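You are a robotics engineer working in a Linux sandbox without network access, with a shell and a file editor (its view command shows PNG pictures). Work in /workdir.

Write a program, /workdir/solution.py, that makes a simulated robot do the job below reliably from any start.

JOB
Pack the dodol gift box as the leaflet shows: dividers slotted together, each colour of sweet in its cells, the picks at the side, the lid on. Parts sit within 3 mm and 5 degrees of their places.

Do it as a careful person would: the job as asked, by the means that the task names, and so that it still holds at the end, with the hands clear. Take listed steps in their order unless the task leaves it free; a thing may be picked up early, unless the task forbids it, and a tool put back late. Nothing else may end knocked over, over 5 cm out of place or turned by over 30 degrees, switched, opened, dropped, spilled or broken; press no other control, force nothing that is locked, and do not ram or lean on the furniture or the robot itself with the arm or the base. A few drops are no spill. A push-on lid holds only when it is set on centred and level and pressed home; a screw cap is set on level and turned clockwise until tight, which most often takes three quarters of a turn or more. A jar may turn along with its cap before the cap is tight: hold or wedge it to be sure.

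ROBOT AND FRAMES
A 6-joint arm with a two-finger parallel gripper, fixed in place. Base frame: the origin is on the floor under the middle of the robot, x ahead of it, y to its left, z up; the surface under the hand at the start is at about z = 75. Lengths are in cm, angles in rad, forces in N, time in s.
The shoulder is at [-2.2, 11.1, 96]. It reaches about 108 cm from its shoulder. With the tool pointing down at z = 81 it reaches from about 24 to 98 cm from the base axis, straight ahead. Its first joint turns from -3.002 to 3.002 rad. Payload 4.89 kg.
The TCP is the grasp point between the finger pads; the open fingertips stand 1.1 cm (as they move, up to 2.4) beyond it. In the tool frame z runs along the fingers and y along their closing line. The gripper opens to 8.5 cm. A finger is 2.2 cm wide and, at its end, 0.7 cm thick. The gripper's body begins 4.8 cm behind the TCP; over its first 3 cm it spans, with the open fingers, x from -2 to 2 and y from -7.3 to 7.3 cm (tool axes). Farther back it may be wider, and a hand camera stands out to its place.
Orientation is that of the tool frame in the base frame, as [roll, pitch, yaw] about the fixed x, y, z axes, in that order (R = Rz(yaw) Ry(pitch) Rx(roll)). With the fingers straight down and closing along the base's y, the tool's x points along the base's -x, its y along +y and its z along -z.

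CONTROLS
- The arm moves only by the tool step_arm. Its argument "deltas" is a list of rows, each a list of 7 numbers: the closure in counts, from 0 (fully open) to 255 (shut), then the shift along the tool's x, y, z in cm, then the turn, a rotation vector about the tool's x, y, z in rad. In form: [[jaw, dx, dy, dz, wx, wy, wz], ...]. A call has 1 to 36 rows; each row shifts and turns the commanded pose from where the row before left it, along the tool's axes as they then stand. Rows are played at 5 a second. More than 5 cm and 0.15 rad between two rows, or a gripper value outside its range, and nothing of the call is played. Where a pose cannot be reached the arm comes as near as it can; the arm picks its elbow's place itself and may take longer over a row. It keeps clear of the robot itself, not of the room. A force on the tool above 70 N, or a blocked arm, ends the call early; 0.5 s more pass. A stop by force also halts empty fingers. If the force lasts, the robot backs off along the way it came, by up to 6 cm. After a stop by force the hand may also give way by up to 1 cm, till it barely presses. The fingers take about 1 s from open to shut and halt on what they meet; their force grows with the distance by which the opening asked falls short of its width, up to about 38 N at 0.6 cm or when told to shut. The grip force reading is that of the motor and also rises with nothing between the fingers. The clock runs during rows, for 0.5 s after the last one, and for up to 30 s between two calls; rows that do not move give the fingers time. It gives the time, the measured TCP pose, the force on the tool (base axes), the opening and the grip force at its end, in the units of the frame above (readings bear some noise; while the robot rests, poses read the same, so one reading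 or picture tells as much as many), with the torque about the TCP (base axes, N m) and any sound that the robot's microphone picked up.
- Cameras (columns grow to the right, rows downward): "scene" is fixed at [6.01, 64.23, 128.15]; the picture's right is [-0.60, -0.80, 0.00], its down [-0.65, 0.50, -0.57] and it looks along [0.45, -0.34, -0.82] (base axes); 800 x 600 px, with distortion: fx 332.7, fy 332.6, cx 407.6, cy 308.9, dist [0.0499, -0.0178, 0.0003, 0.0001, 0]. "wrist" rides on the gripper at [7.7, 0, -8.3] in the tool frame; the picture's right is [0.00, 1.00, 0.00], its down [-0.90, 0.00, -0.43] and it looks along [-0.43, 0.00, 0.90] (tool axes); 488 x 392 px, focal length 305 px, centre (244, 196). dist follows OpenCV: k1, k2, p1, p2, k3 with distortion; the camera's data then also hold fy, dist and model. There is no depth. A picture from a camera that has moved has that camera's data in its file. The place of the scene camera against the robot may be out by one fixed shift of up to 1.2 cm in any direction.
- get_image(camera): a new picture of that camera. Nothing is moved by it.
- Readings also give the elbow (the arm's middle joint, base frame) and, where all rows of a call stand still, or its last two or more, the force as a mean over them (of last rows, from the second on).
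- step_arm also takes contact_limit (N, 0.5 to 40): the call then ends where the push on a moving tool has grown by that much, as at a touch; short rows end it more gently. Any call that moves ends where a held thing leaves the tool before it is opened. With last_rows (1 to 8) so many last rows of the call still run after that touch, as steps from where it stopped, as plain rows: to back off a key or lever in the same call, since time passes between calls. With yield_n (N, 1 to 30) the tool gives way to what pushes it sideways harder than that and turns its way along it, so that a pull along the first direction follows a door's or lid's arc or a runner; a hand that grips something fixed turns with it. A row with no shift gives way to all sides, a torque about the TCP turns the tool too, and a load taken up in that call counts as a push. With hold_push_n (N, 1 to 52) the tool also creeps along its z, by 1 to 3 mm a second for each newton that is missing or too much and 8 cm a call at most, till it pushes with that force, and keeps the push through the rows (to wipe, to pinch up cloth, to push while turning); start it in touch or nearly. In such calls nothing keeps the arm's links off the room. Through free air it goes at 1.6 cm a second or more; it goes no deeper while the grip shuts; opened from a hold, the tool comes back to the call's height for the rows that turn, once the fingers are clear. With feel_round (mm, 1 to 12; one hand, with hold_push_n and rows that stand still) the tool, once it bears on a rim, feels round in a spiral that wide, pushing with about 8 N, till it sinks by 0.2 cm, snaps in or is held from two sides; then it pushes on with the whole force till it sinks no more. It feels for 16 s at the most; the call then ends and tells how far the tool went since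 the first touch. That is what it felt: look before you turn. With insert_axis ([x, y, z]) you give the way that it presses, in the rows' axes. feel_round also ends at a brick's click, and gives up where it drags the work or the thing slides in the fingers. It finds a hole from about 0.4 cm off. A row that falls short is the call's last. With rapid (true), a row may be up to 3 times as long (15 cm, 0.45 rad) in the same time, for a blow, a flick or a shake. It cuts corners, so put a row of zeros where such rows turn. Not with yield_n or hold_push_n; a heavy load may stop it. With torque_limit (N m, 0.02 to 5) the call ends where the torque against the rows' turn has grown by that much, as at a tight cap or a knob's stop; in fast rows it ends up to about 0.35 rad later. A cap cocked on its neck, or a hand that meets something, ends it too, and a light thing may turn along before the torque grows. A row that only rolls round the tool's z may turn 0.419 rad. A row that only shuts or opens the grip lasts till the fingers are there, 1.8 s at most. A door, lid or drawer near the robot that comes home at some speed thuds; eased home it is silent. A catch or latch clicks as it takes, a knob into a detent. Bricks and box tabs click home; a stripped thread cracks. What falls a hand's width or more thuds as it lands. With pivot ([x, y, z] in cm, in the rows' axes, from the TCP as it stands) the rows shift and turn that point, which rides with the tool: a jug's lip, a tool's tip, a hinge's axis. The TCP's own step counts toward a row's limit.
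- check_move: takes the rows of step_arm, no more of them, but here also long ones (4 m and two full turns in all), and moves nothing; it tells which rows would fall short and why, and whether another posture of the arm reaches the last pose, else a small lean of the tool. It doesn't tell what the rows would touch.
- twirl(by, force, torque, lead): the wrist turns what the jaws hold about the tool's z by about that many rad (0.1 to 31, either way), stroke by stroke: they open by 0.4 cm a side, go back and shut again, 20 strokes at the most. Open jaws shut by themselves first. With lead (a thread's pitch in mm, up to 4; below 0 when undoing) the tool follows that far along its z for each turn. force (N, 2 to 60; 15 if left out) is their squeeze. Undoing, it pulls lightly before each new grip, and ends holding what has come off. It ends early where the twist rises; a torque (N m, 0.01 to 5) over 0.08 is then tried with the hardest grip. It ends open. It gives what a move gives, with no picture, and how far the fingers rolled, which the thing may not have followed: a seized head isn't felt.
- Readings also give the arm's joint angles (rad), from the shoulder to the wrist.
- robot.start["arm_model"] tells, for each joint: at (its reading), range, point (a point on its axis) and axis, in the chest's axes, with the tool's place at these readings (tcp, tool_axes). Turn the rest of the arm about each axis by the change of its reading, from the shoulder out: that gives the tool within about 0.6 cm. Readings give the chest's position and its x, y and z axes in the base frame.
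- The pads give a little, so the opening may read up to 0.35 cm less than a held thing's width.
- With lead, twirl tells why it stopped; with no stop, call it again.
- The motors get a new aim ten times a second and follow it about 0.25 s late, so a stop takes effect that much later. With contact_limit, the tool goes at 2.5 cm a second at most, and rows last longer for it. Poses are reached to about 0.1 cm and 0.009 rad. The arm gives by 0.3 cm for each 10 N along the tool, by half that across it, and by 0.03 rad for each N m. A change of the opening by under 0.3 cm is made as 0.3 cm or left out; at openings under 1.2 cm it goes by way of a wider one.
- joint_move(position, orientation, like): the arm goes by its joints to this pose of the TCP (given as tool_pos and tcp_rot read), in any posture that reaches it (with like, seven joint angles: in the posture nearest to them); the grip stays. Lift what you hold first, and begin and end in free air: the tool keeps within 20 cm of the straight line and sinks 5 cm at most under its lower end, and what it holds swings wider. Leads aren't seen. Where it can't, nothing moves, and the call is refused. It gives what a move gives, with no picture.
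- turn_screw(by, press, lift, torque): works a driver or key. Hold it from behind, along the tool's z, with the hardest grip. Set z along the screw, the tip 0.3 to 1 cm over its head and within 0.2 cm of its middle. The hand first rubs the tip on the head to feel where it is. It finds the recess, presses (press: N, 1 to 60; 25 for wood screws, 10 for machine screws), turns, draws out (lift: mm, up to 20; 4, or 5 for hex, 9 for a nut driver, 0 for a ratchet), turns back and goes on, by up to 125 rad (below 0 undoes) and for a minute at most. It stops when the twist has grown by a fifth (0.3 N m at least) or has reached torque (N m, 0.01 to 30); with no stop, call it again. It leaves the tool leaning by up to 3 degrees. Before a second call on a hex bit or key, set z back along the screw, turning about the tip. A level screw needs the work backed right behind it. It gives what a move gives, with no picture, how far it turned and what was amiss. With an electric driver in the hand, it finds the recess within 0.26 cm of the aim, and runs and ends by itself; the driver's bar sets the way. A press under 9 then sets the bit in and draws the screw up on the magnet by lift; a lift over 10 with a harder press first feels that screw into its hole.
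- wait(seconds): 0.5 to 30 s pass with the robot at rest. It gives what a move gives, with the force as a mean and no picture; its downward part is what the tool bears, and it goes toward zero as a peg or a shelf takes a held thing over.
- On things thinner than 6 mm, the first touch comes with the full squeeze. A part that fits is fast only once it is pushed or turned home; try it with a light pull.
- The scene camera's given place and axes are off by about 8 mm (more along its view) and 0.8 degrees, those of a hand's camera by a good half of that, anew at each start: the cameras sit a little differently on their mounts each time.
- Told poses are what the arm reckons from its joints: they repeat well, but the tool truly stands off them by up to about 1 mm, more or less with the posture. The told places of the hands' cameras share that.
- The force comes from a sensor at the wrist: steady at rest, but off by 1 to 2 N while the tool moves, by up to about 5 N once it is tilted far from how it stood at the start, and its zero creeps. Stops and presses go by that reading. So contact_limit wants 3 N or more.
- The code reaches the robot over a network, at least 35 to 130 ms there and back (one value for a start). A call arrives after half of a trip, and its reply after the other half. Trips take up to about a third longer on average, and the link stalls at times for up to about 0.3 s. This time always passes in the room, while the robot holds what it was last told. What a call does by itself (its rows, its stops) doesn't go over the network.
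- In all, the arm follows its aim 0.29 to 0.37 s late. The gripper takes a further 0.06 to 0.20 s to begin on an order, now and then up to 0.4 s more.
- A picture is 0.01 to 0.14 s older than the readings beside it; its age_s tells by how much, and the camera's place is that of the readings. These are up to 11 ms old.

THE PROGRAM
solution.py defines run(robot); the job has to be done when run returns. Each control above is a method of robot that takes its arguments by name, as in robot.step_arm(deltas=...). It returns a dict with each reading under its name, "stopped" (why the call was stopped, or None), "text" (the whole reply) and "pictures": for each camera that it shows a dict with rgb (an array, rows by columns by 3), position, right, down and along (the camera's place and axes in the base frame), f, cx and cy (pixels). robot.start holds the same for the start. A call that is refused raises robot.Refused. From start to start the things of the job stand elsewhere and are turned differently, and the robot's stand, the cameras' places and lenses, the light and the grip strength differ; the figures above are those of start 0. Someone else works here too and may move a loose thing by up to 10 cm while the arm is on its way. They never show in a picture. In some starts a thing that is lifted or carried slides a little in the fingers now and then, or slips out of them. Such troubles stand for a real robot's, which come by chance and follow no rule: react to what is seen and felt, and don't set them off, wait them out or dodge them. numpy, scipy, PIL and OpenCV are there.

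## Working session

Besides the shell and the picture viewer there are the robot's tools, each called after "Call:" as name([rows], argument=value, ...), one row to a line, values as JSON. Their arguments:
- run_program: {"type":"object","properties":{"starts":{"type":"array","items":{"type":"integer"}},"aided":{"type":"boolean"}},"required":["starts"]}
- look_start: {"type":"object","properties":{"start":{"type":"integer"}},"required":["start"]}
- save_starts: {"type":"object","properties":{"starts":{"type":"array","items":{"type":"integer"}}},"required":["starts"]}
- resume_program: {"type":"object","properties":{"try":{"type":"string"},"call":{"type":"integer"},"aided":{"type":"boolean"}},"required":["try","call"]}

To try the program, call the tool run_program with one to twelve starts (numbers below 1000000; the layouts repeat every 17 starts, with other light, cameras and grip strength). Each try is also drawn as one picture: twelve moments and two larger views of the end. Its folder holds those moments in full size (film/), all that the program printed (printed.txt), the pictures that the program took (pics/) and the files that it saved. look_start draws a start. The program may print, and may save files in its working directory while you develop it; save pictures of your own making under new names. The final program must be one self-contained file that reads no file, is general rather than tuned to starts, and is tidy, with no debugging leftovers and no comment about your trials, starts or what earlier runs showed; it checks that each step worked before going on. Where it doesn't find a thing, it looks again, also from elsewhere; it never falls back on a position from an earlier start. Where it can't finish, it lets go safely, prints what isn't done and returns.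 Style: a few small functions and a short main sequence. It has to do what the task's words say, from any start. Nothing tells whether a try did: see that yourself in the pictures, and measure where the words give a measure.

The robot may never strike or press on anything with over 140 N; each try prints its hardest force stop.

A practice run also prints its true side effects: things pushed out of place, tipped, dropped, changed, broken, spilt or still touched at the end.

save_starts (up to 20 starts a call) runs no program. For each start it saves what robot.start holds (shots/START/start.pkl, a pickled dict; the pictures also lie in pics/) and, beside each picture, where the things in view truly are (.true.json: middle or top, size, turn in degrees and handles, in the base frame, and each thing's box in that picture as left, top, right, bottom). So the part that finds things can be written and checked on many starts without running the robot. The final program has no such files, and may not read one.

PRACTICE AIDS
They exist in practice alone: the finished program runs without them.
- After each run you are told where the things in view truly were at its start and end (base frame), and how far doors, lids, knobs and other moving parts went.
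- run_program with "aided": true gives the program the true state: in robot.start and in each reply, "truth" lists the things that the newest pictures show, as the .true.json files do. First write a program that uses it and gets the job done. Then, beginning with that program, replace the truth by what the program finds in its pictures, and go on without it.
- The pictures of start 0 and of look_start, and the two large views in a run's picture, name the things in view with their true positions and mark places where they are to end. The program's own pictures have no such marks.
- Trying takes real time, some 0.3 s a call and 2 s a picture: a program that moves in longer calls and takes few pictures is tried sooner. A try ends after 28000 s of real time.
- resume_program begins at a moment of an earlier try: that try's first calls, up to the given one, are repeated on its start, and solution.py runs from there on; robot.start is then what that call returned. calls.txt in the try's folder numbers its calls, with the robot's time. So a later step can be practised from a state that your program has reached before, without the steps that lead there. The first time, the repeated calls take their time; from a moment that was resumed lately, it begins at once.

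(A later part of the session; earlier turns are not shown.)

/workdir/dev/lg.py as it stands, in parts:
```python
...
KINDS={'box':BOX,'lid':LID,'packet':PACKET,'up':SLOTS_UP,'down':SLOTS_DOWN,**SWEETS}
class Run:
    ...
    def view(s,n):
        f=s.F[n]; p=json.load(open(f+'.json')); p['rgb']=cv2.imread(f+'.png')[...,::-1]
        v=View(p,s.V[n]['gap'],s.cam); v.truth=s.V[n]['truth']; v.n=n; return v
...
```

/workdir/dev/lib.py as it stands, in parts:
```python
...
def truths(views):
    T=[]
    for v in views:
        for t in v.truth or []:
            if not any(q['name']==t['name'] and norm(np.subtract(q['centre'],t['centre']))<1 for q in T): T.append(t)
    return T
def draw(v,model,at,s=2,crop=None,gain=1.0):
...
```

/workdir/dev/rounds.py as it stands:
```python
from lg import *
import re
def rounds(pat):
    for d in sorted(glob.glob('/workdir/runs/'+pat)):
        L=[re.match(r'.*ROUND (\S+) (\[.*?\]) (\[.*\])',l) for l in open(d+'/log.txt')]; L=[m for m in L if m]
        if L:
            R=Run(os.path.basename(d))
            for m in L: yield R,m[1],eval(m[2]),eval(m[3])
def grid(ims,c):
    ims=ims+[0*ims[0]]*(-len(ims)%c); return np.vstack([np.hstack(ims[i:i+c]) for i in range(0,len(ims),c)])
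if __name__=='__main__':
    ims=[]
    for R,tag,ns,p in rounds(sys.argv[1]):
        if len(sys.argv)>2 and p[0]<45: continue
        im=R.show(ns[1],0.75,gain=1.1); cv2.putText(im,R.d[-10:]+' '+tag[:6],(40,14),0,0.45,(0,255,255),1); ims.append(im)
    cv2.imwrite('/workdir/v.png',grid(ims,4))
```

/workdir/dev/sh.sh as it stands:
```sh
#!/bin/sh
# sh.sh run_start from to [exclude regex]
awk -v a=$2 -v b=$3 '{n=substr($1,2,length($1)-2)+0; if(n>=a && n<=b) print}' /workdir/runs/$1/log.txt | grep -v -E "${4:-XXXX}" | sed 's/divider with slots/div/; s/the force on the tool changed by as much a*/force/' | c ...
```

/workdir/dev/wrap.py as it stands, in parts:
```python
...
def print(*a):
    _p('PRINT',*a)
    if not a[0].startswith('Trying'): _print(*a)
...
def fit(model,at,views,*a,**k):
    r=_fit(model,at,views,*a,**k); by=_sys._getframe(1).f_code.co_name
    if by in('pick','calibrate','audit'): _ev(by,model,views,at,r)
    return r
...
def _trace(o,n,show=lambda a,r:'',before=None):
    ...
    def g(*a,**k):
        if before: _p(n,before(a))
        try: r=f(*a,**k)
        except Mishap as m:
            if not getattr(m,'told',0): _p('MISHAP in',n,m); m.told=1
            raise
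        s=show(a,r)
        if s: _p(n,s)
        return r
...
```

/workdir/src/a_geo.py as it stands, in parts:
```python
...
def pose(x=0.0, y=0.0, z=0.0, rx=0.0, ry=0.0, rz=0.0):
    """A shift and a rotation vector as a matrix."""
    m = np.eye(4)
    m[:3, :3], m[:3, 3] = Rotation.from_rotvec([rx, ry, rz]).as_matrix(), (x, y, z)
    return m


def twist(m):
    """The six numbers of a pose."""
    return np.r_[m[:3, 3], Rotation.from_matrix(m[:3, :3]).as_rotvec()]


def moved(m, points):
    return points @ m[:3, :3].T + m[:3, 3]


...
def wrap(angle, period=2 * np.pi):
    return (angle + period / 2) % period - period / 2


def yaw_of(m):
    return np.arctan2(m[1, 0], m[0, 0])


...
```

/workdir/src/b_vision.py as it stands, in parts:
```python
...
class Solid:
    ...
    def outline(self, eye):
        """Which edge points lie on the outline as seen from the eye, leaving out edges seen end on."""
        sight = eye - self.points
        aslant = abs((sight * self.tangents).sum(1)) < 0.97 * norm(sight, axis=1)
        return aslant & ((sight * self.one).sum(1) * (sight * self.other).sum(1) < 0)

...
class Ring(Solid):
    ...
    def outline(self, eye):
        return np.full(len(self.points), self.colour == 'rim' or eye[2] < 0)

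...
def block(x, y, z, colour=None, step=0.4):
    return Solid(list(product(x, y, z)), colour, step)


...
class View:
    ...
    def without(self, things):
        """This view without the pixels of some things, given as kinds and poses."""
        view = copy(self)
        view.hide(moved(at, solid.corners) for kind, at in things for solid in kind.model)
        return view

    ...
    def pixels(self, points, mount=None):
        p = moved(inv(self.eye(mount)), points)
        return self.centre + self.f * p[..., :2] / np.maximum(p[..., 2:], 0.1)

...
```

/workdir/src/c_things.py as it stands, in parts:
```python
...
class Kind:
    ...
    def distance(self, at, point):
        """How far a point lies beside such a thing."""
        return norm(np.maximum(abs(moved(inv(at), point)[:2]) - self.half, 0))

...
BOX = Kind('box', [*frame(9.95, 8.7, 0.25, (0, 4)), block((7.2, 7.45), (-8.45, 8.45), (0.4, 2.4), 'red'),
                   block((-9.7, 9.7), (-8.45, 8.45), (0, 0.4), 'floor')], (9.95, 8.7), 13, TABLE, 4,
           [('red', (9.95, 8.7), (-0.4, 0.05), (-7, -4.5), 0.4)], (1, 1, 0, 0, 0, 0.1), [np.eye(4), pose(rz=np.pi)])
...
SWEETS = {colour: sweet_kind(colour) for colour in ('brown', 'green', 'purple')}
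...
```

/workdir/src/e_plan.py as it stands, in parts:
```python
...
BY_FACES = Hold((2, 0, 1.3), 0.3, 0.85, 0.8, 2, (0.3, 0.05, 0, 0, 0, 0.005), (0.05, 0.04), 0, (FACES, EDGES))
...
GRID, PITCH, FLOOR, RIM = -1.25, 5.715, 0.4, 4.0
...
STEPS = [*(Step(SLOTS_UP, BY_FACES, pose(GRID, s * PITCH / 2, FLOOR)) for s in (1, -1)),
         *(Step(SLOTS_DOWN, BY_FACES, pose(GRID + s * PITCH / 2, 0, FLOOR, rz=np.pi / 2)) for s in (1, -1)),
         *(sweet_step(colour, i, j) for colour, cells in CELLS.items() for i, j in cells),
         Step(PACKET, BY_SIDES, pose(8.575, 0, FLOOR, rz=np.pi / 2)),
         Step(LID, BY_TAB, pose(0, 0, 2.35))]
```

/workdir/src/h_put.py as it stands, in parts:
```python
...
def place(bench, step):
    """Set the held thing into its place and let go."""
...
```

Call:
run_program(starts=[0,1,2,4,7,8], aided=true)

```text
start 0: the program ran to its end; ended at 1425 s after 759 calls; force stops 0; side effects: none; picture: runs/018_start0/film.png
truly, at the start (base frame, cm): red gift box middle [61.3, 11.0, 77.0], turned -87.0 degrees; slotted card divider middle [46.5, 43.7, 76.8], turned -90.0 degrees; slotted card divider middle [50.5, 43.7, 76.8], turned -90.0 degrees; slotted card divider middle [54.5, 43.7, 76.8], turned -90.0 degrees; slotted card divider middle [58.5, 43.7, 76.8], turned -90.0 degrees; brown soursop sweet middle [73.6, 52.1, 77.3], turned -19.0 degrees; brown soursop sweet middle [64.0, 52.2, 77.3], turned 51.0 degrees; brown soursop sweet middle [51.7, -9.7, 77.3], turned -90.0 degrees; green pandan sweet middle [72.0, 39.4, 77.3], turned 148.0 degrees; green pandan sweet middle [66.1, 45.5, 77.3], turned -10.0 degrees; green pandan sweet middle [39.5, -18.3, 76.5], turned 147.0 degrees; purple yam sweet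 middle [70.2, 26.3, 76.5], turned -41.0 degrees; purple yam sweet middle [64.0, 35.2, 77.3], turned 145.0 degrees; purple yam sweet middle [46.5, -28.3, 77.3], turned 148.0 degrees; bamboo pick packet middle [37.3, -1.8, 75.8], turned -132.0 degrees; window lid middle [66.7, -15.0, 77.9], turned -90.0 degrees
truly, at the end (base frame, cm): red gift box middle [61.3, 11.6, 77.0], turned -88.0 degrees; slotted card divider middle [64.0, 13.0, 76.4], turned -87.0 degrees; slotted card divider middle [58.4, 12.7, 76.4], turned -87.0 degrees; slotted card divider middle [61.3, 10.0, 76.4], turned -178.0 degrees; slotted card divider middle [61.1, 15.7, 76.4], turned -178.0 degrees; brown soursop sweet middle [61.2, 12.9, 76.9], turned -89.0 degrees; brown soursop sweet middle [55.9, 6.8, 76.9], turned 36.0 degrees; brown soursop sweet middle [66.7, 18.7, 76.9], turned -87.0 degrees; green pandan sweet middle [55.4, 17.8, 76.9], turned 33.0 degrees; green pandan sweet middle [61.5, 7.2, 76.9], turned -89.0 degrees; green pandan sweet middle [66.8, 13.1, 76.9], turned 150.0 degrees; purple yam sweet middle [70.2, 26.3, 76.5], turned -41.0 degrees; purple yam sweet middle [64.0, 35.2, 77.3], turned 145.0 degrees; purple yam sweet middle [46.5, -28.3, 77.3], turned 148.0 degrees; bamboo pick packet middle [37.3, -1.8, 75.8], turned -132.0 degrees; window lid middle [66.7, -15.0, 77.9], turned -90.0 degrees
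Not done: green sweet, purple sweet, purple sweet, purple sweet, packet of picks, lid

start 1: the program ran to its end; ended at 951 s after 455 calls; force stops 1, the hardest at 70 N; side effects: none; picture: runs/018_start1/film.png
truly, at the start (base frame, cm): red gift box middle [60.8, 13.2, 77.0], turned -173.0 degrees; slotted card divider middle [47.5, 44.2, 76.8], turned -91.0 degrees; slotted card divider middle [51.5, 44.1, 76.8], turned -91.0 degrees; slotted card divider middle [55.5, 44.0, 76.8], turned -91.0 degrees; slotted card divider middle [59.5, 43.9, 76.8], turned -91.0 degrees; brown soursop sweet middle [74.3, 54.4, 77.3], turned 58.0 degrees; brown soursop sweet middle [67.0, 58.6, 76.9], turned -64.0 degrees; brown soursop sweet middle [53.1, -5.5, 77.3], turned -112.0 degrees; green pandan sweet middle [71.5, 41.7, 77.3], turned -29.0 degrees; green pandan sweet middle [64.3, 48.2, 77.3], turned 123.0 degrees; green pandan sweet middle [43.7, -17.1, 77.3], turned -172.0 degrees; purple yam sweet middle [73.5, 33.3, 77.3], turned -130.0 degrees; purple yam sweet middle [64.7, 35.3, 77.3], turned 144.0 degrees; purple yam sweet middle [46.8, -28.8, 77.1], turned -113.0 degrees; bamboo pick packet middle [42.9, -4.9, 76.2], turned 97.0 degrees; window lid middle [64.4, -17.7, 77.9], turned -101.0 degrees
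truly, at the end (base frame, cm): red gift box middle [53.0, 18.9, 77.0], turned 102.0 degrees; slotted card divider middle [50.5, 17.0, 76.4], turned 102.0 degrees; slotted card divider middle [56.0, 18.2, 76.4], turned 102.0 degrees; slotted card divider middle [58.9, 14.0, 79.1], turned -123.0 degrees; slotted card divider middle [59.4, 44.0, 76.8], turned -91.0 degrees; brown soursop sweet middle [74.3, 54.5, 77.3], turned 58.0 degrees; brown soursop sweet middle [67.0, 58.7, 76.9], turned -65.0 degrees; brown soursop sweet middle [53.1, -5.5, 77.3], turned -112.0 degrees; green pandan sweet middle [71.5, 41.8, 77.3], turned -29.0 degrees; green pandan sweet middle [64.3, 48.3, 77.3], turned 123.0 degrees; green pandan sweet middle [43.7, -17.1, 77.3], turned -172.0 degrees; purple yam sweet middle [73.5, 33.4, 77.3], turned -130.0 degrees; purple yam sweet middle [64.7, 35.4, 77.3], turned 144.0 degrees; purple yam sweet middle [46.8, -28.8, 77.1], turned -113.0 degrees; bamboo pick packet middle [42.9, -4.9, 76.2], turned 97.0 degrees; window lid middle [64.4, -17.7, 77.9], turned -101.0 degrees
Not done: divider, divider, brown sweet, brown sweet, brown sweet, green sweet, green sweet, green sweet, purple sweet, purple sweet, purple sweet, packet of picks, lid

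start 2: the program ran to its end; ended at 930 s after 457 calls; force stops 0; side effects: none; picture: runs/018_start2/film.png
truly, at the start (base frame, cm): red gift box middle [68.0, 15.9, 77.0], turned 4.0 degrees; slotted card divider middle [61.5, 43.7, 76.8], turned -90.0 degrees; slotted card divider middle [65.5, 43.7, 76.8], turned -90.0 degrees; slotted card divider middle [69.5, 43.7, 76.8], turned -90.0 degrees; slotted card divider middle [73.5, 43.7, 76.8], turned -90.0 degrees; brown soursop sweet middle [86.0, 52.2, 77.3], turned -90.0 degrees; brown soursop sweet middle [79.0, 52.2, 77.3], turned 51.0 degrees; brown soursop sweet middle [66.0, -7.7, 77.3], turned -168.0 degrees; green pandan sweet middle [87.8, 41.5, 77.3], turned -2.0 degrees; green pandan sweet middle [79.0, 43.7, 77.3], turned 98.0 degrees; green pandan sweet middle [54.0, -12.2, 76.5], turned -41.0 degrees; purple yam sweet middle [86.0, 35.2, 77.3], turned 4.0 degrees; purple yam sweet middle [77.0, 29.0, 76.9], turned 113.0 degrees; purple yam sweet middle [67.0, -25.8, 77.3], turned 93.0 degrees; bamboo pick packet middle [45.4, -10.4, 75.8], turned 67.0 degrees; window lid middle [80.0, -16.2, 77.9], turned -90.0 degrees
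truly, at the end (base frame, cm): red gift box middle [70.0, 16.2, 77.0], turned 1.0 degrees; slotted card divider middle [68.7, 19.0, 76.4], turned -179.0 degrees; slotted card divider middle [68.8, 13.3, 76.4], turned -179.0 degrees; slotted card divider middle [42.0, 6.4, 75.1], turned -170.0 degrees; slotted card divider middle [73.5, 43.7, 76.8], turned -90.0 degrees; brown soursop sweet middle [86.0, 52.2, 77.3], turned -90.0 degrees; brown soursop sweet middle [79.0, 52.2, 77.3], turned 51.0 degrees; brown soursop sweet middle [66.0, -7.7, 77.3], turned -168.0 degrees; green pandan sweet middle [87.8, 41.5, 77.3], turned -2.0 degrees; green pandan sweet middle [79.0, 43.7, 77.3], turned 98.0 degrees; green pandan sweet middle [54.0, -12.2, 76.5], turned -41.0 degrees; purple yam sweet middle [86.0, 35.2, 77.3], turned 4.0 degrees; purple yam sweet middle [77.0, 29.0, 76.9], turned 113.0 degrees; purple yam sweet middle [67.0, -25.8, 77.3], turned 93.0 degrees; bamboo pick packet middle [45.4, -10.4, 75.8], turned 67.0 degrees; window lid middle [80.0, -16.2, 77.9], turned -90.0 degrees
Not done: divider, divider, brown sweet, brown sweet, brown sweet, green sweet, green sweet, green sweet, purple sweet, purple sweet, purple sweet, packet of picks, lid

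start 4: the program ran to its end; ended at 1113 s after 513 calls; force stops 0; side effects: none; picture: runs/018_start4/film.png
truly, at the start (base frame, cm): red gift box middle [72.7, 26.4, 77.0], turned 27.0 degrees; slotted card divider middle [56.5, 58.7, 76.8], turned -90.0 degrees; slotted card divider middle [60.5, 58.7, 76.8], turned -90.0 degrees; slotted card divider middle [64.5, 58.7, 76.8], turned -90.0 degrees; slotted card divider middle [68.5, 58.7, 76.8], turned -90.0 degrees; brown soursop sweet middle [82.1, 66.1, 77.3], turned 89.0 degrees; brown soursop sweet middle [73.8, 71.7, 77.3], turned 97.0 degrees; brown soursop sweet middle [59.6, 8.8, 77.3], turned -102.0 degrees; green pandan sweet middle [82.4, 57.2, 77.3], turned -87.0 degrees; green pandan sweet middle [74.0, 58.7, 77.3], turned 98.0 degrees; green pandan sweet middle [60.4, -2.6, 77.3], turned -118.0 degrees; purple yam sweet middle [84.0, 46.4, 77.3], turned -111.0 degrees; purple yam sweet middle [73.5, 42.8, 76.5], turned 9.0 degrees; purple yam sweet middle [53.4, -15.7, 77.1], turned -114.0 degrees; bamboo pick packet middle [51.3, -2.4, 76.3], turned 121.0 degrees; window lid middle [78.5, -10.1, 77.8], turned 159.0 degrees
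truly, at the end (base frame, cm): red gift box middle [76.3, 28.3, 77.0], turned 26.0 degrees; slotted card divider middle [73.9, 30.3, 76.4], turned -154.0 degrees; slotted card divider middle [76.4, 25.2, 76.4], turned -154.0 degrees; slotted card divider middle [79.4, 35.1, 79.1], turned 160.0 degrees; slotted card divider middle [68.5, 58.7, 76.8], turned -90.0 degrees; brown soursop sweet middle [82.1, 66.1, 77.3], turned 89.0 degrees; brown soursop sweet middle [73.7, 71.7, 77.3], turned 97.0 degrees; brown soursop sweet middle [59.6, 8.8, 77.3], turned -102.0 degrees; green pandan sweet middle [82.4, 57.2, 77.3], turned -87.0 degrees; green pandan sweet middle [74.0, 58.7, 77.3], turned 98.0 degrees; green pandan sweet middle [60.4, -2.6, 77.3], turned -118.0 degrees; purple yam sweet middle [84.0, 46.4, 77.3], turned -111.0 degrees; purple yam sweet middle [73.5, 42.8, 76.5], turned 9.0 degrees; purple yam sweet middle [53.4, -15.7, 77.1], turned -114.0 degrees; bamboo pick packet middle [51.3, -2.4, 76.3], turned 121.0 degrees; window lid middle [78.5, -10.1, 77.8], turned 159.0 degrees
Not done: divider, divider, brown sweet, brown sweet, brown sweet, green sweet, green sweet, green sweet, purple sweet, purple sweet, purple sweet, packet of picks, lid

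start 7: the program ran to its end; ended at 1318 s after 663 calls; force stops 1, the hardest at 73 N; side effects: none; picture: runs/018_start7/film.png
truly, at the start (base frame, cm): red gift box middle [70.4, 28.9, 77.0], turned -85.0 degrees; slotted card divider middle [56.5, 58.7, 76.8], turned -90.0 degrees; slotted card divider middle [60.5, 58.7, 76.8], turned -90.0 degrees; slotted card divider middle [64.5, 58.7, 76.8], turned -90.0 degrees; slotted card divider middle [68.5, 58.7, 76.8], turned -90.0 degrees; brown soursop sweet middle [83.2, 65.7, 77.3], turned 60.0 degrees; brown soursop sweet middle [76.2, 69.5, 77.3], turned 166.0 degrees; brown soursop sweet middle [59.5, 11.4, 77.3], turned 145.0 degrees; green pandan sweet middle [84.3, 57.7, 77.3], turned -168.0 degrees; green pandan sweet middle [74.0, 58.7, 77.3], turned 98.0 degrees; green pandan sweet middle [59.1, -6.9, 77.3], turned -17.0 degrees; purple yam sweet middle [78.7, 47.2, 77.3], turned -145.0 degrees; purple yam sweet middle [72.4, 44.0, 77.0], turned -74.0 degrees; purple yam sweet middle [61.0, -14.3, 77.3], turned -21.0 degrees; bamboo pick packet middle [47.5, 4.8, 75.8], turned -126.0 degrees; window lid middle [76.3, 0.9, 77.9], turned -94.0 degrees
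truly, at the end (base frame, cm): red gift box middle [46.2, 16.6, 78.2], turned -66.0 degrees; slotted card divider middle [48.3, 19.0, 77.8], turned -65.0 degrees; slotted card divider middle [47.2, 53.0, 76.0], turned -134.0 degrees; slotted card divider middle [47.4, 49.1, 76.0], turned 138.0 degrees; slotted card divider middle [51.2, 35.7, 76.0], turned 35.0 degrees; brown soursop sweet middle [83.2, 65.7, 77.3], turned 60.0 degrees; brown soursop sweet middle [76.2, 69.5, 77.3], turned 166.0 degrees; brown soursop sweet middle [59.4, 11.4, 77.3], turned 145.0 degrees; green pandan sweet middle [84.3, 57.7, 77.3], turned -168.0 degrees; green pandan sweet middle [74.0, 58.7, 77.3], turned 98.0 degrees; green pandan sweet middle [59.1, -6.9, 77.3], turned -17.0 degrees; purple yam sweet middle [78.7, 47.2, 77.3], turned -145.0 degrees; purple yam sweet middle [72.4, 44.0, 77.0], turned -74.0 degrees; purple yam sweet middle [61.0, -14.3, 77.3], turned -21.0 degrees; bamboo pick packet middle [47.5, 4.8, 75.8], turned -126.0 degrees; window lid middle [76.3, 0.9, 77.9], turned -94.0 degrees
While putting it aside: a move was stopped.
Not done: divider, brown sweet, brown sweet, brown sweet, green sweet, green sweet, green sweet, purple sweet, purple sweet, purple sweet, packet of picks, lid

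start 8: the program ran to its end; ended at 2199 s after 1191 calls; force stops 0; side effects: none; picture: runs/018_start8/film.png
truly, at the start (base frame, cm): red gift box middle [67.4, 19.1, 77.0], turned 158.0 degrees; slotted card divider middle [51.5, 48.7, 76.8], turned -90.0 degrees; slotted card divider middle [55.5, 48.7, 76.8], turned -90.0 degrees; slotted card divider middle [59.5, 48.7, 76.8], turned -90.0 degrees; slotted card divider middle [63.5, 48.7, 76.8], turned -90.0 degrees; brown soursop sweet middle [79.2, 62.9, 77.1], turned 125.0 degrees; brown soursop sweet middle [69.1, 63.0, 77.1], turned 13.0 degrees; brown soursop sweet middle [56.1, -1.5, 77.3], turned 17.0 degrees; green pandan sweet middle [71.0, 55.1, 77.3], turned 52.0 degrees; green pandan sweet middle [69.0, 48.7, 77.3], turned 98.0 degrees; green pandan sweet middle [55.7, -15.1, 77.3], turned -6.0 degrees; purple yam sweet middle [77.6, 39.8, 77.3], turned 144.0 degrees; purple yam sweet middle [69.0, 40.2, 77.3], turned 145.0 degrees; purple yam sweet middle [48.5, -24.4, 77.0], turned 122.0 degrees; bamboo pick packet middle [43.2, -4.2, 76.3], turned 171.0 degrees; window lid middle [74.3, -16.6, 77.8], turned 94.0 degrees
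truly, at the end (base frame, cm): red gift box middle [54.8, 21.9, 77.0], turned 122.0 degrees; slotted card divider middle [50.4, 22.5, 78.4], turned -54.0 degrees; slotted card divider middle [42.8, 39.0, 75.1], turned 138.0 degrees; slotted card divider middle [50.1, 18.6, 78.9], turned 41.0 degrees; slotted card divider middle [46.5, 23.1, 79.6], turned 37.0 degrees; brown soursop sweet middle [57.6, 29.5, 76.9], turned 126.0 degrees; brown soursop sweet middle [55.9, 21.2, 76.9], turned -4.0 degrees; brown soursop sweet middle [53.4, 12.6, 76.9], turned -113.0 degrees; green pandan sweet middle [63.9, 19.0, 76.9], turned -1.0 degrees; green pandan sweet middle [52.7, 26.1, 76.9], turned 123.0 degrees; green pandan sweet middle [50.3, 17.8, 76.9], turned 1.0 degrees; purple yam sweet middle [60.9, 24.0, 76.9], turned 123.0 degrees; purple yam sweet middle [58.5, 15.8, 76.9], turned -1.0 degrees; purple yam sweet middle [47.6, 22.9, 76.9], turned -115.0 degrees; bamboo pick packet middle [43.2, -4.2, 76.3], turned 171.0 degrees; window lid middle [74.3, -16.6, 77.8], turned 94.0 degrees
Not done: divider, divider, packet of picks, lid
```

```bash
cd /workdir
tail -qn1 runs/018_*/log.txt; grep -E "work_on|MISHAP|error|choose_grip [A-Z]|lay |STOP [^t]|rock" runs/018_start4/log.txt | cut -c1-160 | head -40
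```

```text
[759] real 1780 cpu 187
[455] real 1207 cpu 157
[457] real 1163 cpu 147
[513] real 1543 cpu 143
[663] real 1929 cpu 148
[1191] real 3663 cpu 284
[0] work_on ======= #0 up t 0
[20] work_on ======= #0 up t 48.5
[49] rock_down z 4.24 F [0.0, 0.1, 0.2]
[50]   STOP stopped in row 3: the force on the tool changed by as much a t 144.1 [69.48, 27.79, 78.68] F [0.0, 0.1, 0.4] T [-0.02, -0.01, 0.01] gap 0.29
[53] work_on ======= #0 up t 148.0
[63] error up #0 0.28 (-0.08 -0.00 0.00 | -1.0 -0.1 0.1)<true -0.07 0.06 z76.4 turn 0 t0>
[63] work_on ======= #1 up t 158.9
[92] rock_down z 4.22 F [-0.1, -0.4, 0.3]
[93]   STOP stopped in row 3: the force on the tool changed by as much a t 232.3 [72.2, 22.76, 78.73] F [0.1, 0.1, 0.6] T [-0.05, -0.01, 0.01] gap 0.29
[96] work_on ======= #1 up t 236.1
[106] error up #1 0.17 (0.02 0.01 -0.02 | -1.2 0.1 -0.1)<true 0.02 0.00 z76.4 turn 0 t0>
[106] work_on ======= #2 down t 247.0
[136] rock_down z 4.29 F [-0.3, 0.2, 0.1]
[137]   STOP stopped in row 3: the force on the tool changed by as much a t 332.0 [73.62, 27.6, 78.73] F [0.2, 0.3, 0.9] T [-0.06, 0.0, 0.01] gap 0.29
[140] work_on ======= #2 down t 336.1
[150] error down #2 2.50 (-0.03 -0.62 0.12 | -17.2 0.0 0.0)<true -0.06 -0.05 z76.4 turn 0 t180>
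[170] rock_down z 4.35 F [-0.2, -0.2, 0.1]
[171]   STOP stopped in row 3: the force on the tool changed by as much a t 411.3 [74.21, 28.08, 78.77] F [-0.1, 0.6, 0.8] T [-0.11, -0.02, 0.0] gap 0.29
[174] work_on ======= #2 down t 415.3
[184] error down #2 2.48 (0.01 -0.64 -0.01 | -17.0 -0.3 0.0)<true 0.08 -0.00 z76.4 turn 0 t180>
[204] rock_down z 4.26 F [-0.2, -0.1, 0.7]
[205]   STOP stopped in row 3: the force on the tool changed by as much a t 490.8 [75.07, 28.55, 78.83] F [0.2, 0.6, 1.6] T [0.06, 0.01, -0.01] gap 0.29
[208] work_on ======= #2 down t 494.7
[218] error down #2 2.55 (-0.01 -0.57 0.04 | -17.6 -0.6 0.0)<true -0.01 0.04 z76.4 turn 0 t180>
[238] rock_down z 4.27 F [0.0, -0.4, 0.4]
[242] work_on ======= #2 down t 574.8
[252] error down #2 2.49 (-0.03 -0.54 0.04 | -17.1 -0.2 0.0)<true -0.07 0.09 z76.4 turn 0 t180>
[272] rock_down z 4.21 F [-0.3, -0.2, 0.6]
[273]   STOP stopped in row 3: the force on the tool changed by as much a t 650.5 [76.7, 29.44, 78.7] F [0.0, 0.1, 1.0] T [0.02, -0.01, -0.02] gap 0.29
[276] work_on ======= #2 down t 654.5
[286] error down #2 2.46 (-0.07 -0.56 0.07 | -16.9 0.1 0.0)<true -0.06 -0.05 z76.4 turn 0 t180>
[306] rock_down z 4.39 F [0.2, 0.6, 0.5]
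[307]   STOP stopped in row 3: the force on the tool changed by as much a t 730.1 [77.09, 29.58, 78.77] F [0.0, 0.4, 1.6] T [-0.03, -0.01, 0.02] gap 0.29
[310] work_on ======= #2 down t 734.7
[321] choose_grip FACES hand 77.4,28.7,3.9 y-64 t8 open 3.41 held (-0.07 0.00 -1.22 | -0.0 176.0 -0.0) room 1.46
[332]   STOP stopped in row 10: the force on the tool changed by as much  t 785.0 [47.9, 34.23, 77.08] F [2.5, -4.2, 1.3] T [0.26, 0.16, -0.04] gap 0.29
[336] lay at 47.1,35.0,1.9 y-144 t124
[336] work_on ======= #2 down t 790.9
[347] choose_grip EDGES hand 46.8,35.4,2.5 y36 t10 open 3.40 held (0.00 1.00 -2.16 | 90.0 0.4 -0.4) room 6.85
[351]   STOP stopped in row 10: the force on the tool changed by as much  t 819.8 [46.91, 35.31, 77.68] F [0.2, -0.2, 1.3] T [0.02, 0.01, 0.02] gap 3.36
```

```bash
cd /workdir && export OMP_NUM_THREADS=1; rm -f v.png; sh dev/sh.sh 018_start4 141 150; cat > dev/t21.py <<'E'
from rounds import *
R=Run(sys.argv[1]); n=int(sys.argv[2]); es=[e for e in R.ev if e['n']==n and e['by']=='examine']
ims=[]
for k in es[0]['views']:
    v=R.view(k); im=draw(v,None,None,2)
    for e,c in zip(es,[(255,255,0),(0,255,0),(255,0,255),(0,0,255)]):
        for u in outline(KINDS[e['name']].model,e['at'],v)[1]: cv2.circle(im,tuple(np.round((u+.5)*2-.5).astype(int).tolist()),1,c,-1)
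    c=np.round(v.pixels(moved(es[0]['at'],np.array([[0,0,1.]])))[0]*2).astype(int); w=int(sys.argv[3]) if len(sys.argv)>3 else 250
    im=cv2.copyMakeBorder(im,w,w,w,w,0)[c[1]:c[1]+2*w,c[0]:c[0]+2*w]; ims.append(im)
cv2.imwrite('/workdir/v.png',np.hstack(ims))
E
python3 dev/t21.py 018_start4 150
```

```text
[150]   fit track_box box [144, 147, 150] 0.91 moved (-0.23 0.06 0.00 | 0.0 0.0 0.1)
[150] examine down lead 74.1,27.0,0.4 y117 t0 0.00 [144, 147, 150]: 74.4,27.2,0.5 y117 t17 0.73 <err 0.16 0.18 0.07 y117 t180>
[150] error down #2 2.50 (-0.03 -0.62 0.12 | -17.2 0.0 0.0)<true -0.06 -0.05 z76.4 turn 0 t180>
```

View /workdir/v.png

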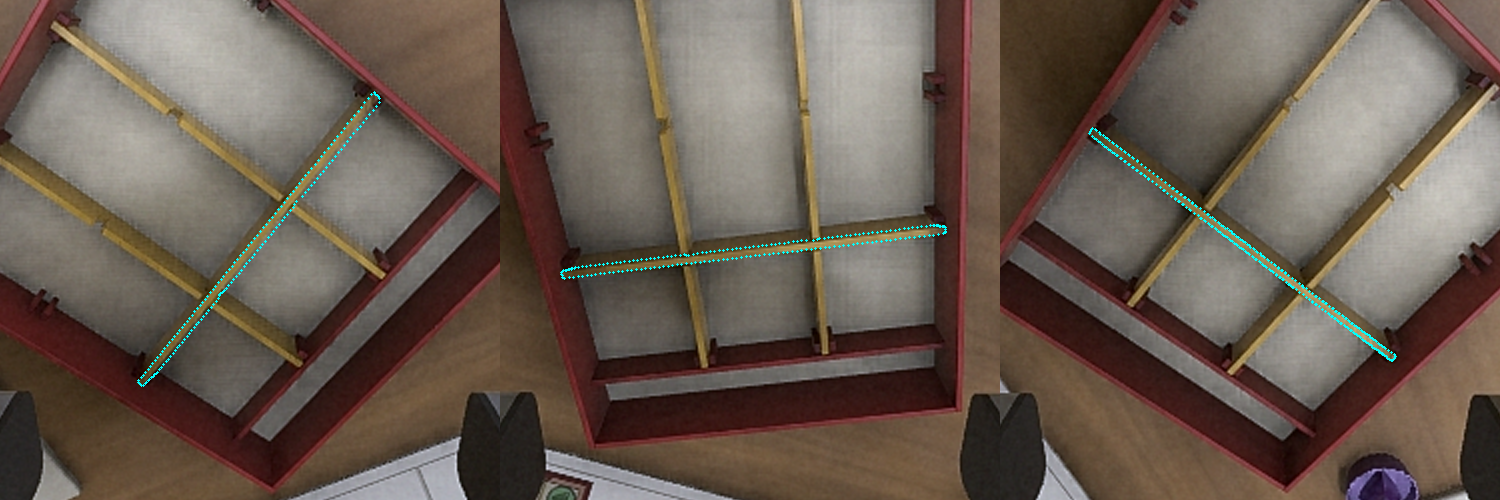

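```bash
cd /workdir && for s in 0 1 2 7 8; do echo "--- $s"; grep -E "MISHAP|error|choose_grip [A-Z]|lay |slide|find_box" runs/018_start$s/log.txt | sed 's/choose_grip//; s/MISHAP in//' | cut -c1-125 | head -$( [ $s = 0 ] && echo 32 || echo 9); done
```

```text
--- 0
[63] error up #0 0.17 (0.01 -0.04 0.01 | 0.5 -0.4 -0.2)<true -0.01 -0.09 z76.4 turn 0 t0>
[106] error up #1 0.20 (0.03 -0.05 0.05 | 0.6 -0.3 -0.1)<true 0.10 0.01 z76.4 turn 0 t0>
[150] error down #2 0.20 (-0.02 0.07 0.03 | 0.6 0.1 -0.0)<true 0.02 0.00 z76.4 turn 0 t180>
[167]  pick a move was stopped
[214] error down #3 0.25 (-0.01 0.04 0.01 | 1.7 -0.1 -0.1)<true 0.09 -0.00 z76.4 turn -1 t180>
[257] error brown #4 0.39 (0.09 0.06 -0.05 | -0.2 0.3 0.3)<true 0.15 0.07 z76.9 turn 0 t0>
[273]  pick the fingers missed the brown sweet
[313] error brown #5 0.32 (-0.04 -0.02 -0.03 | -0.4 0.7 -1.6)<true -0.05 -0.01 z76.9 turn -2 t0>
[350] error brown #6 0.53 (0.09 0.09 0.03 | -0.2 -0.3 2.7)<true 0.06 0.19 z76.9 turn 3 t0>
[387] error green #7 0.71 (0.01 -0.03 -0.01 | 0.4 -0.7 -3.5)<true 0.04 -0.02 z76.9 turn -3 t0>
[424] error green #8 0.39 (0.03 0.07 -0.02 | 0.1 0.6 -1.9)<true 0.05 0.09 z76.9 turn -2 t0>
[465] error green #9 1.15 (0.05 -0.07 0.02 | 1.0 0.9 5.7)<true 0.15 -0.04 z76.9 turn 6 t0>
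[465] slide_sweet 
[484] error green #9 1.23 (0.37 0.05 -0.06 | -0.4 -0.1 5.5)<true 0.45 -0.05 z76.9 turn 6 t0>
[484] slide_sweet 
[503] error green #9 1.87 (0.57 0.01 -0.03 | -0.4 -0.3 2.9)<true 0.56 0.04 z76.9 turn 4 t0>
[503] slide_sweet 
[524] error green #9 1.76 (0.53 0.03 -0.03 | -0.4 -0.3 1.7)<true 0.55 -0.06 z76.9 turn 2 t0>
[524] slide_sweet 
[543] error green #9 1.95 (0.57 0.13 -0.02 | -0.1 -0.2 -0.3)<true 0.56 0.04 z76.9 turn 1 t0>
[543] slide_sweet 
[569] error green #9 2.15 (0.65 0.05 0.01 | -0.5 -0.2 1.1)<true 0.56 0.14 z76.9 turn 1 t0>
[569] slide_sweet 
[589] error green #9 1.81 (0.54 0.07 -0.01 | -0.5 0.0 0.8)<true 0.46 0.15 z76.9 turn 1 t0>
[589] slide_sweet 
[608] error green #9 2.01 (0.60 0.10 -0.02 | 0.0 -0.4 0.5)<true 0.56 0.14 z76.9 turn 0 t0>
[608] slide_sweet 
[632] error green #9 2.39 (0.71 0.15 -0.03 | -0.3 -0.7 -0.2)<true 0.67 0.24 z76.9 turn 0 t0>
[632] slide_sweet 
[652] error green #9 1.95 (0.59 0.08 0.02 | -0.5 -0.3 -0.0)<true 0.56 0.14 z76.9 turn 0 t0>
[652] slide_sweet 
[672] error green #9 1.45 (0.42 0.07 -0.06 | -0.7 0.3 0.4)<true 0.36 0.15 z76.9 turn 0 t0>
--- 1
[63] error up #0 0.04 (-0.00 0.00 0.00 | -0.2 0.0 -0.2)<true -0.01 0.02 z76.4 turn 0 t0>
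[105] error up #1 0.15 (0.01 0.03 -0.02 | -0.9 0.1 -0.0)<true 0.10 0.08 z76.4 turn 0 t0>
[149] error down #2 2.20 (-0.03 0.46 0.06 | 15.1 0.3 -0.0)<true -0.01 -0.10 z76.4 turn 0 t180>
[163] find_box 53.1,18.7,0.0 y103 t0<err -3.13 7.98 -24.90 y102 t8>
[189]  FACES hand 52.6,20.3,3.6 y12 t1 open 3.70 held (-0.01 -0.00 -1.22 | -180.0 -0.0 -0.8) room 1.56
[203] lay at 36.7,42.1,2.0 y50 t124
[214]  EDGES hand 36.9,42.0,2.3 y48 t2 open 3.38 held (0.00 -1.00 -2.12 | -90.0 0.1 0.1) room 9.00
[219]  pick the fingers missed the divider
[233]  EDGES hand 36.4,41.0,2.4 y48 t7 open 3.40 held (1.00 -1.00 -2.16 | -90.0 -0.0 -0.0) room 8.81
--- 2
[62] error up #0 0.13 (-0.01 -0.02 0.03 | 0.8 -0.1 -0.0)<true -0.01 -0.04 z76.4 turn 0 t0>
[104] error up #1 0.23 (0.05 -0.03 0.02 | 1.1 -0.1 0.0)<true 0.00 0.06 z76.4 turn 0 t0>
[147] error down #2 2.55 (0.02 -0.65 0.08 | -17.5 -0.2 0.1)<true -0.01 0.00 z76.4 turn 0 t180>
[181] error down #2 2.59 (-0.06 -0.66 0.04 | -17.8 -0.4 0.1)<true -0.01 0.00 z76.4 turn 0 t180>
[215] error down #2 3.05 (-0.25 -0.25 1.13 | -19.9 6.4 -1.0)<true 0.04 0.00 z76.4 turn 0 t180>
[222]  pick the fingers missed the divider
[236]  FACES hand 71.1,16.4,3.6 y90 t10 open 3.40 held (-0.08 -0.00 -1.22 | -179.8 -0.0 -7.5) room 1.45
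[251] lay at 41.5,9.2,1.9 y14 t123
[262]  FACES hand 41.2,10.2,3.1 y11 t37 open 3.72 held (0.00 0.00 -3.77 | 0.0 -0.0 0.0) room 8.27
--- 7
[63] error up #0 0.16 (0.05 0.02 -0.04 | 0.5 -0.1 -0.4)<true 0.10 0.05 z76.4 turn 0 t0>
[105] error up #1 0.20 (0.02 0.07 -0.01 | 0.7 -0.3 -0.1)<true 0.05 0.03 z76.4 turn 0 t0>
[149] error down #2 0.78 (-0.00 0.20 0.03 | 5.3 -0.2 -0.3)<true -0.04 0.00 z76.4 turn 0 t180>
[193]  FACES hand 70.2,33.3,3.7 y5 t6 open 3.44 held (0.02 -0.00 -1.22 | -180.0 0.0 1.6) room 1.09
[202]  lay a move was stopped
[206]  lay a move was stopped
[234]  find_box the box is not to be seen
[244] lay at 43.2,41.9,0.1 y44 t0
[260]  pick the fingers met something
--- 8
[63] error up #0 0.25 (-0.02 0.10 0.00 | 1.7 0.1 0.1)<true -0.04 0.07 z76.4 turn 0 t0>
[106] error up #1 0.28 (-0.03 -0.03 -0.11 | 0.6 -0.1 0.1)<true -0.06 -0.04 z76.4 turn 0 t0>
[149] error down #2 0.32 (-0.03 -0.07 0.13 | 0.3 0.1 0.1)<true -0.06 -0.05 z76.4 turn 0 t180>
[193] error down #3 0.32 (0.09 0.00 0.10 | 0.6 0.1 -0.1)<true 0.03 -0.08 z76.4 turn 0 t180>
[237] error brown #4 0.82 (-0.14 0.10 -0.02 | -1.3 0.0 4.1)<true -0.12 -0.03 z76.9 turn 4 t0>
[237] slide_sweet 
[257] error brown #4 0.20 (-0.04 -0.02 0.02 | -1.4 0.0 0.9)<true -0.12 -0.03 z76.9 turn 1 t0>
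[273]  CUP hand 68.6,62.8,3.2 y63 t5 open 5.18 held (-0.32 -0.00 -2.57 | -8.9 21.6 -44.4) room 2.81
[289] lay at 40.0,18.9,0.1 y-20 t0
```

```bash
cd /workdir && export OMP_NUM_THREADS=1; cat > dev/t22.py <<'E'
from rounds import *
# in-hand measurement against truth, last sight before release
for d in sys.argv[1:]:
    R=Run(d); last=None
    for e in R.ev:
        if e['by']=='in_hand' and e['name'] in SWEETS: last=e
        if e['by']=='track_box' and last is not None and e['n']==last['n']: box=e['at']
        if e['by']=='examine' and last is not None and e['name']==last['name']:
            def tr(ev):
                c=moved(ev['at'],np.array([0,0,1.5])); T=[q for k in ev['views'] for q in R.V[k]['truth'] or [] if q['name'].startswith(ev['name'])]
                if not T: return None
                q=min(T,key=lambda q:norm(c-q['centre'])); return np.degrees(wrap(np.radians(q['yaw'])-yaw_of(box),2*np.pi/3)),q['tilt'],moved(inv(box),np.array(q['centre']))[:2]
            a,b=tr(last),tr(e)
            if a and b and BOX.distance(box,e['at'][:3,3])<.1:
                m=np.degrees(wrap(yaw_of(last['at'])-yaw_of(box),2*np.pi/3)); cell=np.round((b[2]-(GRID,0))/PITCH)
                print(d[-7:],last['n'],last['name'][:5],cell,f"sure {last['sure']:.2f} meas {m:.1f} true held {a[0]:.0f} t{a[1]} after {b[0]:.0f}",'off held',a[2]-(GRID,0)-cell*PITCH,'after',b[2]-(GRID,0)-cell*PITCH)
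            last=None
E
python3 dev/t22.py 018_start0 018_start8 | sed 's/  */ /g'; grep -E "MISHAP|error (br|gr|pu)|choose_grip [A-Z]|lay |slide|find_box" runs/018_start8/log.txt | sed 's/choose_grip//; s/MISHAP in//' | cut -c1-105 | awk '{n=substr($1,2)+0; if(n>289&&n<800)print}' | grep -v "error" 
```

```text
_start0 243 brown [-1. 1.] sure 0.58 meas 0.0 true held 1 t2 after 0 off held [-0.042 -0.082] after [-0.036 0.018]
_start0 299 brown [-0. -0.] sure 0.72 meas 0.1 true held -2 t1 after -2 off held [-0.163 0.052] after [-0.17 -0.048]
_start0 336 brown [ 1. -1.] sure 0.74 meas 0.2 true held -1 t1 after 3 off held [-0.125 0.048] after [-0.018 0.141]
_start0 373 green [-0. 1.] sure 0.60 meas -1.2 true held 0 t1 after -3 off held [-0.112 -0.053] after [-0.112 -0.053]
_start0 410 green [1. 0.] sure 0.63 meas -0.1 true held -2 t1 after -2 off held [-0.175 0.1 ] after [-0.076 0.093]
_start0 451 green [-1. -1.] sure 0.64 meas 0.3 true held 2 t1 after 5 off held [-0.049 0.047] after [-0.156 -0.046]
_start8 223 brown [-1. 1.] sure 0.66 meas -0.4 true held -0 t1 after 3 off held [-0.185 -0.068] after [-0.092 -0.03 ]
_start8 319 brown [-0. -0.] sure 0.63 meas -0.1 true held -1 t1 after -4 off held [ 0.182 -0.022] after [-0.003 -0.096]
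_start8 399 brown [ 1. -1.] sure 0.65 meas -0.1 true held -0 t0 after 1 off held [ 0.037 -0.016] after [-0.056 -0.054]
_start8 442 green [-0. 1.] sure 0.64 meas -0.5 true held -1 t1 after -2 off held [0.092 0.004] after [-0.038 0.06 ]
_start8 485 green [ 1. -0.] sure 0.68 meas -0.3 true held 1 t1 after 1 off held [ 0.123 -0.072] after [-0.063 -0.146]
_start8 525 green [-1. -1.] sure 0.62 meas -0.6 true held -2 t1 after -4 off held [-0.061 -0.188] after [-0.098 -0.095]
_start8 570 purpl [1. 1.] sure 0.54 meas -0.6 true held -1 t2 after 3 off held [ 0.035 -0.023] after [-0.096 0.032]
_start8 615 purpl [-1. -0.] sure 0.63 meas 0.6 true held 2 t1 after -2 off held [-0.102 -0.116] after [-0.102 -0.116]
_start8 656 purpl [-0. -1.] sure 0.47 meas 0.3 true held 1 t1 after -0 off held [-0.038 0.007] after [-0.038 0.007]
[352]  CUP hand 78.6,62.7,3.3 y41 t14 open 4.87 held (-0.44 0.00 -2.67 | 21.9 21.9 88.0) room 4.00
[369] lay at 40.2,25.0,0.3 y122 t0
[689]  FACES hand 66.4,15.9,4.3 y-23 t9 open 1.30 held (1.05 0.00 -1.87 | 0.0 -177.0 0.0) room -0.04
[706] lay at 39.7,20.7,2.7 y-155 t124
[750]  FACES hand 67.6,15.5,4.2 y-23 t9 open 1.32 held (-0.01 0.00 -3.82 | -0.9 0.0 -180.0) room -0.07
[766] lay at 43.6,42.7,0.8 y-45 t0
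```

```bash
cd /workdir && grep "^BY_CUP" src_v1/e_plan.py; sh dev/sh.sh 018_start0 465 503 "fit track|work_on"; grep -E "^ *(46[6-9]|47[0-6])\b" runs/018_start0/calls.txt | cut -c1-150; rm -f v.png; OMP_NUM_THREADS=1 python3 dev/t21.py 018_start0 484 160
```

```text
BY_CUP = Hold((115, 156, 137), 3.8, 0.85, 0, 3, (0.3, 0.1, 0.3, 0.05, 0.15, 0.1), (0.06, 0.07), 1.3)
[465] examine green lead 55.3,17.1,0.4 y-86 t0 0.00 [459, 462, 465]: 55.2,17.2,0.4 y40 t1 0.71 <err -0.05 -0.12 0.02 y39 t0>
[465] error green #9 1.15 (0.05 -0.07 0.02 | 1.0 0.9 5.7)<true 0.15 -0.04 z76.9 turn 6 t0>
[465] slide_sweet 
[470] grip 0.70 gap 0.83 15.6N
[471] feel short 0.37 z 5.27 F [-0.3, -1.6, 15.7]
[484] examine green lead 55.2,17.3,0.4 y34 t0 0.00 [478, 481, 484]: 55.3,16.9,0.3 y39 t0 0.73 <err 0.04 -0.09 -0.06 y39 t0>
[484] error green #9 1.23 (0.37 0.05 -0.06 | -0.4 -0.1 5.5)<true 0.45 -0.05 z76.9 turn 6 t0>
[484] slide_sweet 
[489] grip 0.70 gap 0.99 11.2N
[490] feel short 0.36 z 5.18 F [4.4, -3.5, 9.3]
[503] examine green lead 55.3,17.3,0.4 y34 t0 0.00 [497, 500, 503]: 55.3,16.7,0.4 y37 t0 0.68 <err -0.00 -0.16 -0.03 y37 t0>
[503] error green #9 1.87 (0.57 0.01 -0.03 | -0.4 -0.3 2.9)<true 0.56 0.04 z76.9 turn 4 t0>
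[503] slide_sweet 
466 927.9 s step_arm
467 929.3 s step_arm
468 931.4 s step_arm
469 934.2 s step_arm
470 936.1 s step_arm
471 937.9 s step_arm
472 940.2 s step_arm
473 941.8 s step_arm
474 942.9 s step_arm
475 944.9 s step_arm
476 945.0 s check_move
```

View /workdir/v.png

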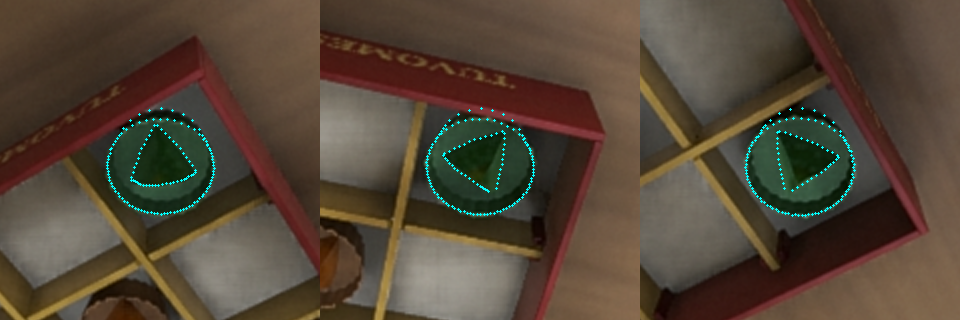

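```bash
cd /workdir
export OMP_NUM_THREADS=1; cat > dev/t23.py <<'E'
from rounds import *
TOP=[block((-8.35,8.35),(-.15,.15),(1.99,2),'gold',.2)]
def cases():
    for s,lim in((0,220),(1,150),(2,220),(4,325),(7,195),(8,200)):
        R=Run(f'018_start{s}')
        for e in R.ev:
            if e['by']=='track_box' and len(e['views'])==3 and (e['n']<=lim or s==8 and 672<e['n']<682):
                T=truths([R.view(n) for n in e['views']]); box=e['at']
                seated=[st for st in STEPS[:13] if any(norm(moved(box@st.place,np.array([0,0,1.0 if st.hold is BY_FACES else 1.5]))-q['centre'])<.4 and q['name'].startswith('slotted' if st.hold is BY_FACES else st.kind.name[:5]) for q in T)]
                yield R,e,box,seated
if __name__=='__main__':
  for R,e,box,seated in cases():
    V=[R.view(n) for n in e['views']]
    for st in (seated[:4] if e['n']>600 else seated[-1:]):
        W=[v.without([(o.kind,box@o.place) for o in seated if o is not st]) for v in V]; out=''
        for m,fr in((st.kind.model,(.3,.3,.4,.01,.03,.03)),(TOP,(.3,.3,.4,0,.03,.03))):
            at,sure=fit(m,box@st.place,W,fr,(6,3,2,2)); t=twist(inv(box@st.place@pose(z=2))@at@pose(z=2))
            out+=f' | {sure:.2f} '+' '.join(f'{x:5.2f}' for x in t[:3])+' '+' '.join(f'{x:4.1f}' for x in np.degrees(t[4:]))
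        print(R.d[-1],e['n'],STEPS.index(st),out)
E
python3 dev/t23.py | awk 'NR%1==0' | cut -c1-100
```

```text
0 63 0  | 0.83 -0.01 -0.05  0.00 -0.4 -0.2 | 0.77 -0.00 -0.08  0.06 -0.2 -0.1
0 106 1  | 0.82  0.02 -0.06  0.04 -0.1 -0.0 | 0.81  0.03 -0.08  0.07 -0.1 -0.1
0 150 2  | 0.72 -0.02  0.04  0.03  0.1 -0.0 | 0.86  0.01  0.04 -0.01 -0.1  0.0
0 214 3  | 0.70 -0.04 -0.02  0.02 -0.1 -0.1 | 0.87  0.00 -0.03 -0.01 -0.2 -0.1
1 63 0  | 0.79 -0.00  0.01 -0.00  0.1 -0.2 | 0.87  0.00  0.02 -0.07  0.2 -0.1
1 105 1  | 0.74  0.02  0.06 -0.02  0.1 -0.0 | 0.87  0.01  0.06 -0.05  0.2  0.0
1 149 2  | 0.70 -0.05 -0.04 -0.04 -0.4 -0.2 | 0.89 -0.03 -0.05 -0.02  0.0 -0.1
2 62 0  | 0.69 -0.01 -0.05  0.04 -0.1 -0.0 | 0.82 -0.02 -0.06  0.03 -0.0 -0.0
2 104 1  | 0.72  0.05 -0.06  0.01 -0.2  0.0 | 0.84  0.04 -0.07  0.01 -0.1  0.0
2 147 2  | 0.68 -0.02 -0.10 -0.14  0.0 -0.0 | 0.87 -0.02 -0.09 -0.13 -0.2  0.1
2 181 2  | 0.67 -0.07 -0.06 -0.05 -0.1  0.0 | 0.87 -0.07 -0.06 -0.06 -0.2  0.1
2 215 2  | 0.67  0.06 -0.03 -0.20 -0.1  0.1 | 0.84 -0.01 -0.01 -0.15 -0.4  0.2
4 63 0  | 0.76 -0.08  0.03  0.01 -0.0  0.1 | 0.83 -0.08  0.04  0.02  0.0  0.1
4 106 1  | 0.76  0.02  0.05 -0.02  0.1 -0.1 | 0.83  0.02  0.05 -0.02  0.1 -0.1
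4 150 2  | 0.67 -0.02 -0.02  0.05  0.1  0.0 | 0.86 -0.01 -0.02  0.05  0.3 -0.0
4 184 2  | 0.65 -0.01 -0.06 -0.09 -0.0  0.0 | 0.86 -0.01 -0.06 -0.09  0.5 -0.1
4 218 2  | 0.66  0.01  0.03 -0.05 -0.3  0.1 | 0.88  0.04  0.04 -0.04  0.2 -0.1
4 252 2  | 0.64 -0.04  0.05 -0.03 -0.3  0.1 | 0.86 -0.04  0.05 -0.04  0.2 -0.0
4 286 2  | 0.66 -0.07  0.03  0.00 -0.0  0.1 | 0.88 -0.07  0.03  0.00  0.1  0.0
4 320 2  | 0.62 -0.02  0.06  0.14 -0.1  0.2 | 0.83 -0.02  0.08  0.21  0.5  0.1
7 63 0  | 0.83  0.04  0.01 -0.04 -0.1 -0.4 | 0.81  0.05 -0.01 -0.01  0.0 -0.3
7 105 1  | 0.82  0.01  0.04  0.01 -0.1 -0.0 | 0.83  0.02  0.03  0.04  0.0  0.0
7 149 2  | 0.63 -0.04  0.01  0.03 -0.3 -0.2 | 0.86  0.04  0.01 -0.02 -0.2 -0.2
7 192 3  | 0.56 -0.05  0.03  0.06 -0.2 -0.0 | 0.88 -0.01  0.03  0.03 -0.1 -0.0
8 63 0  | 0.71 -0.02  0.05 -0.01  0.2  0.1 | 0.85 -0.07  0.02 -0.12 -0.0  0.1
8 106 1  | 0.72 -0.04 -0.05 -0.11 -0.1  0.0 | 0.87 -0.04 -0.07 -0.18  0.0  0.0
8 149 2  | 0.75 -0.03 -0.08  0.12  0.1  0.1 | 0.85 -0.01 -0.10  0.15 -0.0  0.1
8 193 3  | 0.75  0.09 -0.01  0.09  0.1 -0.1 | 0.79  0.06 -0.05  0.15 -0.4 -0.3
8 679 0  | 0.58  0.00  0.00 -0.03  0.2 -0.2 | 0.95 -0.02  0.00 -0.07  0.1 -0.1
8 679 1  | 0.64  0.00 -0.06 -0.17  0.4 -0.1 | 0.94 -0.01 -0.01 -0.11  0.0  0.0
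8 679 2  | 0.75 -0.04 -0.03  0.06 -0.0 -0.2 | 0.91 -0.05 -0.01 -0.01  0.1 -0.1
8 679 3  | 0.63 -0.01 -0.02  0.02 -0.1 -0.2 | 0.93 -0.01 -0.03  0.01  0.2 -0.1
```

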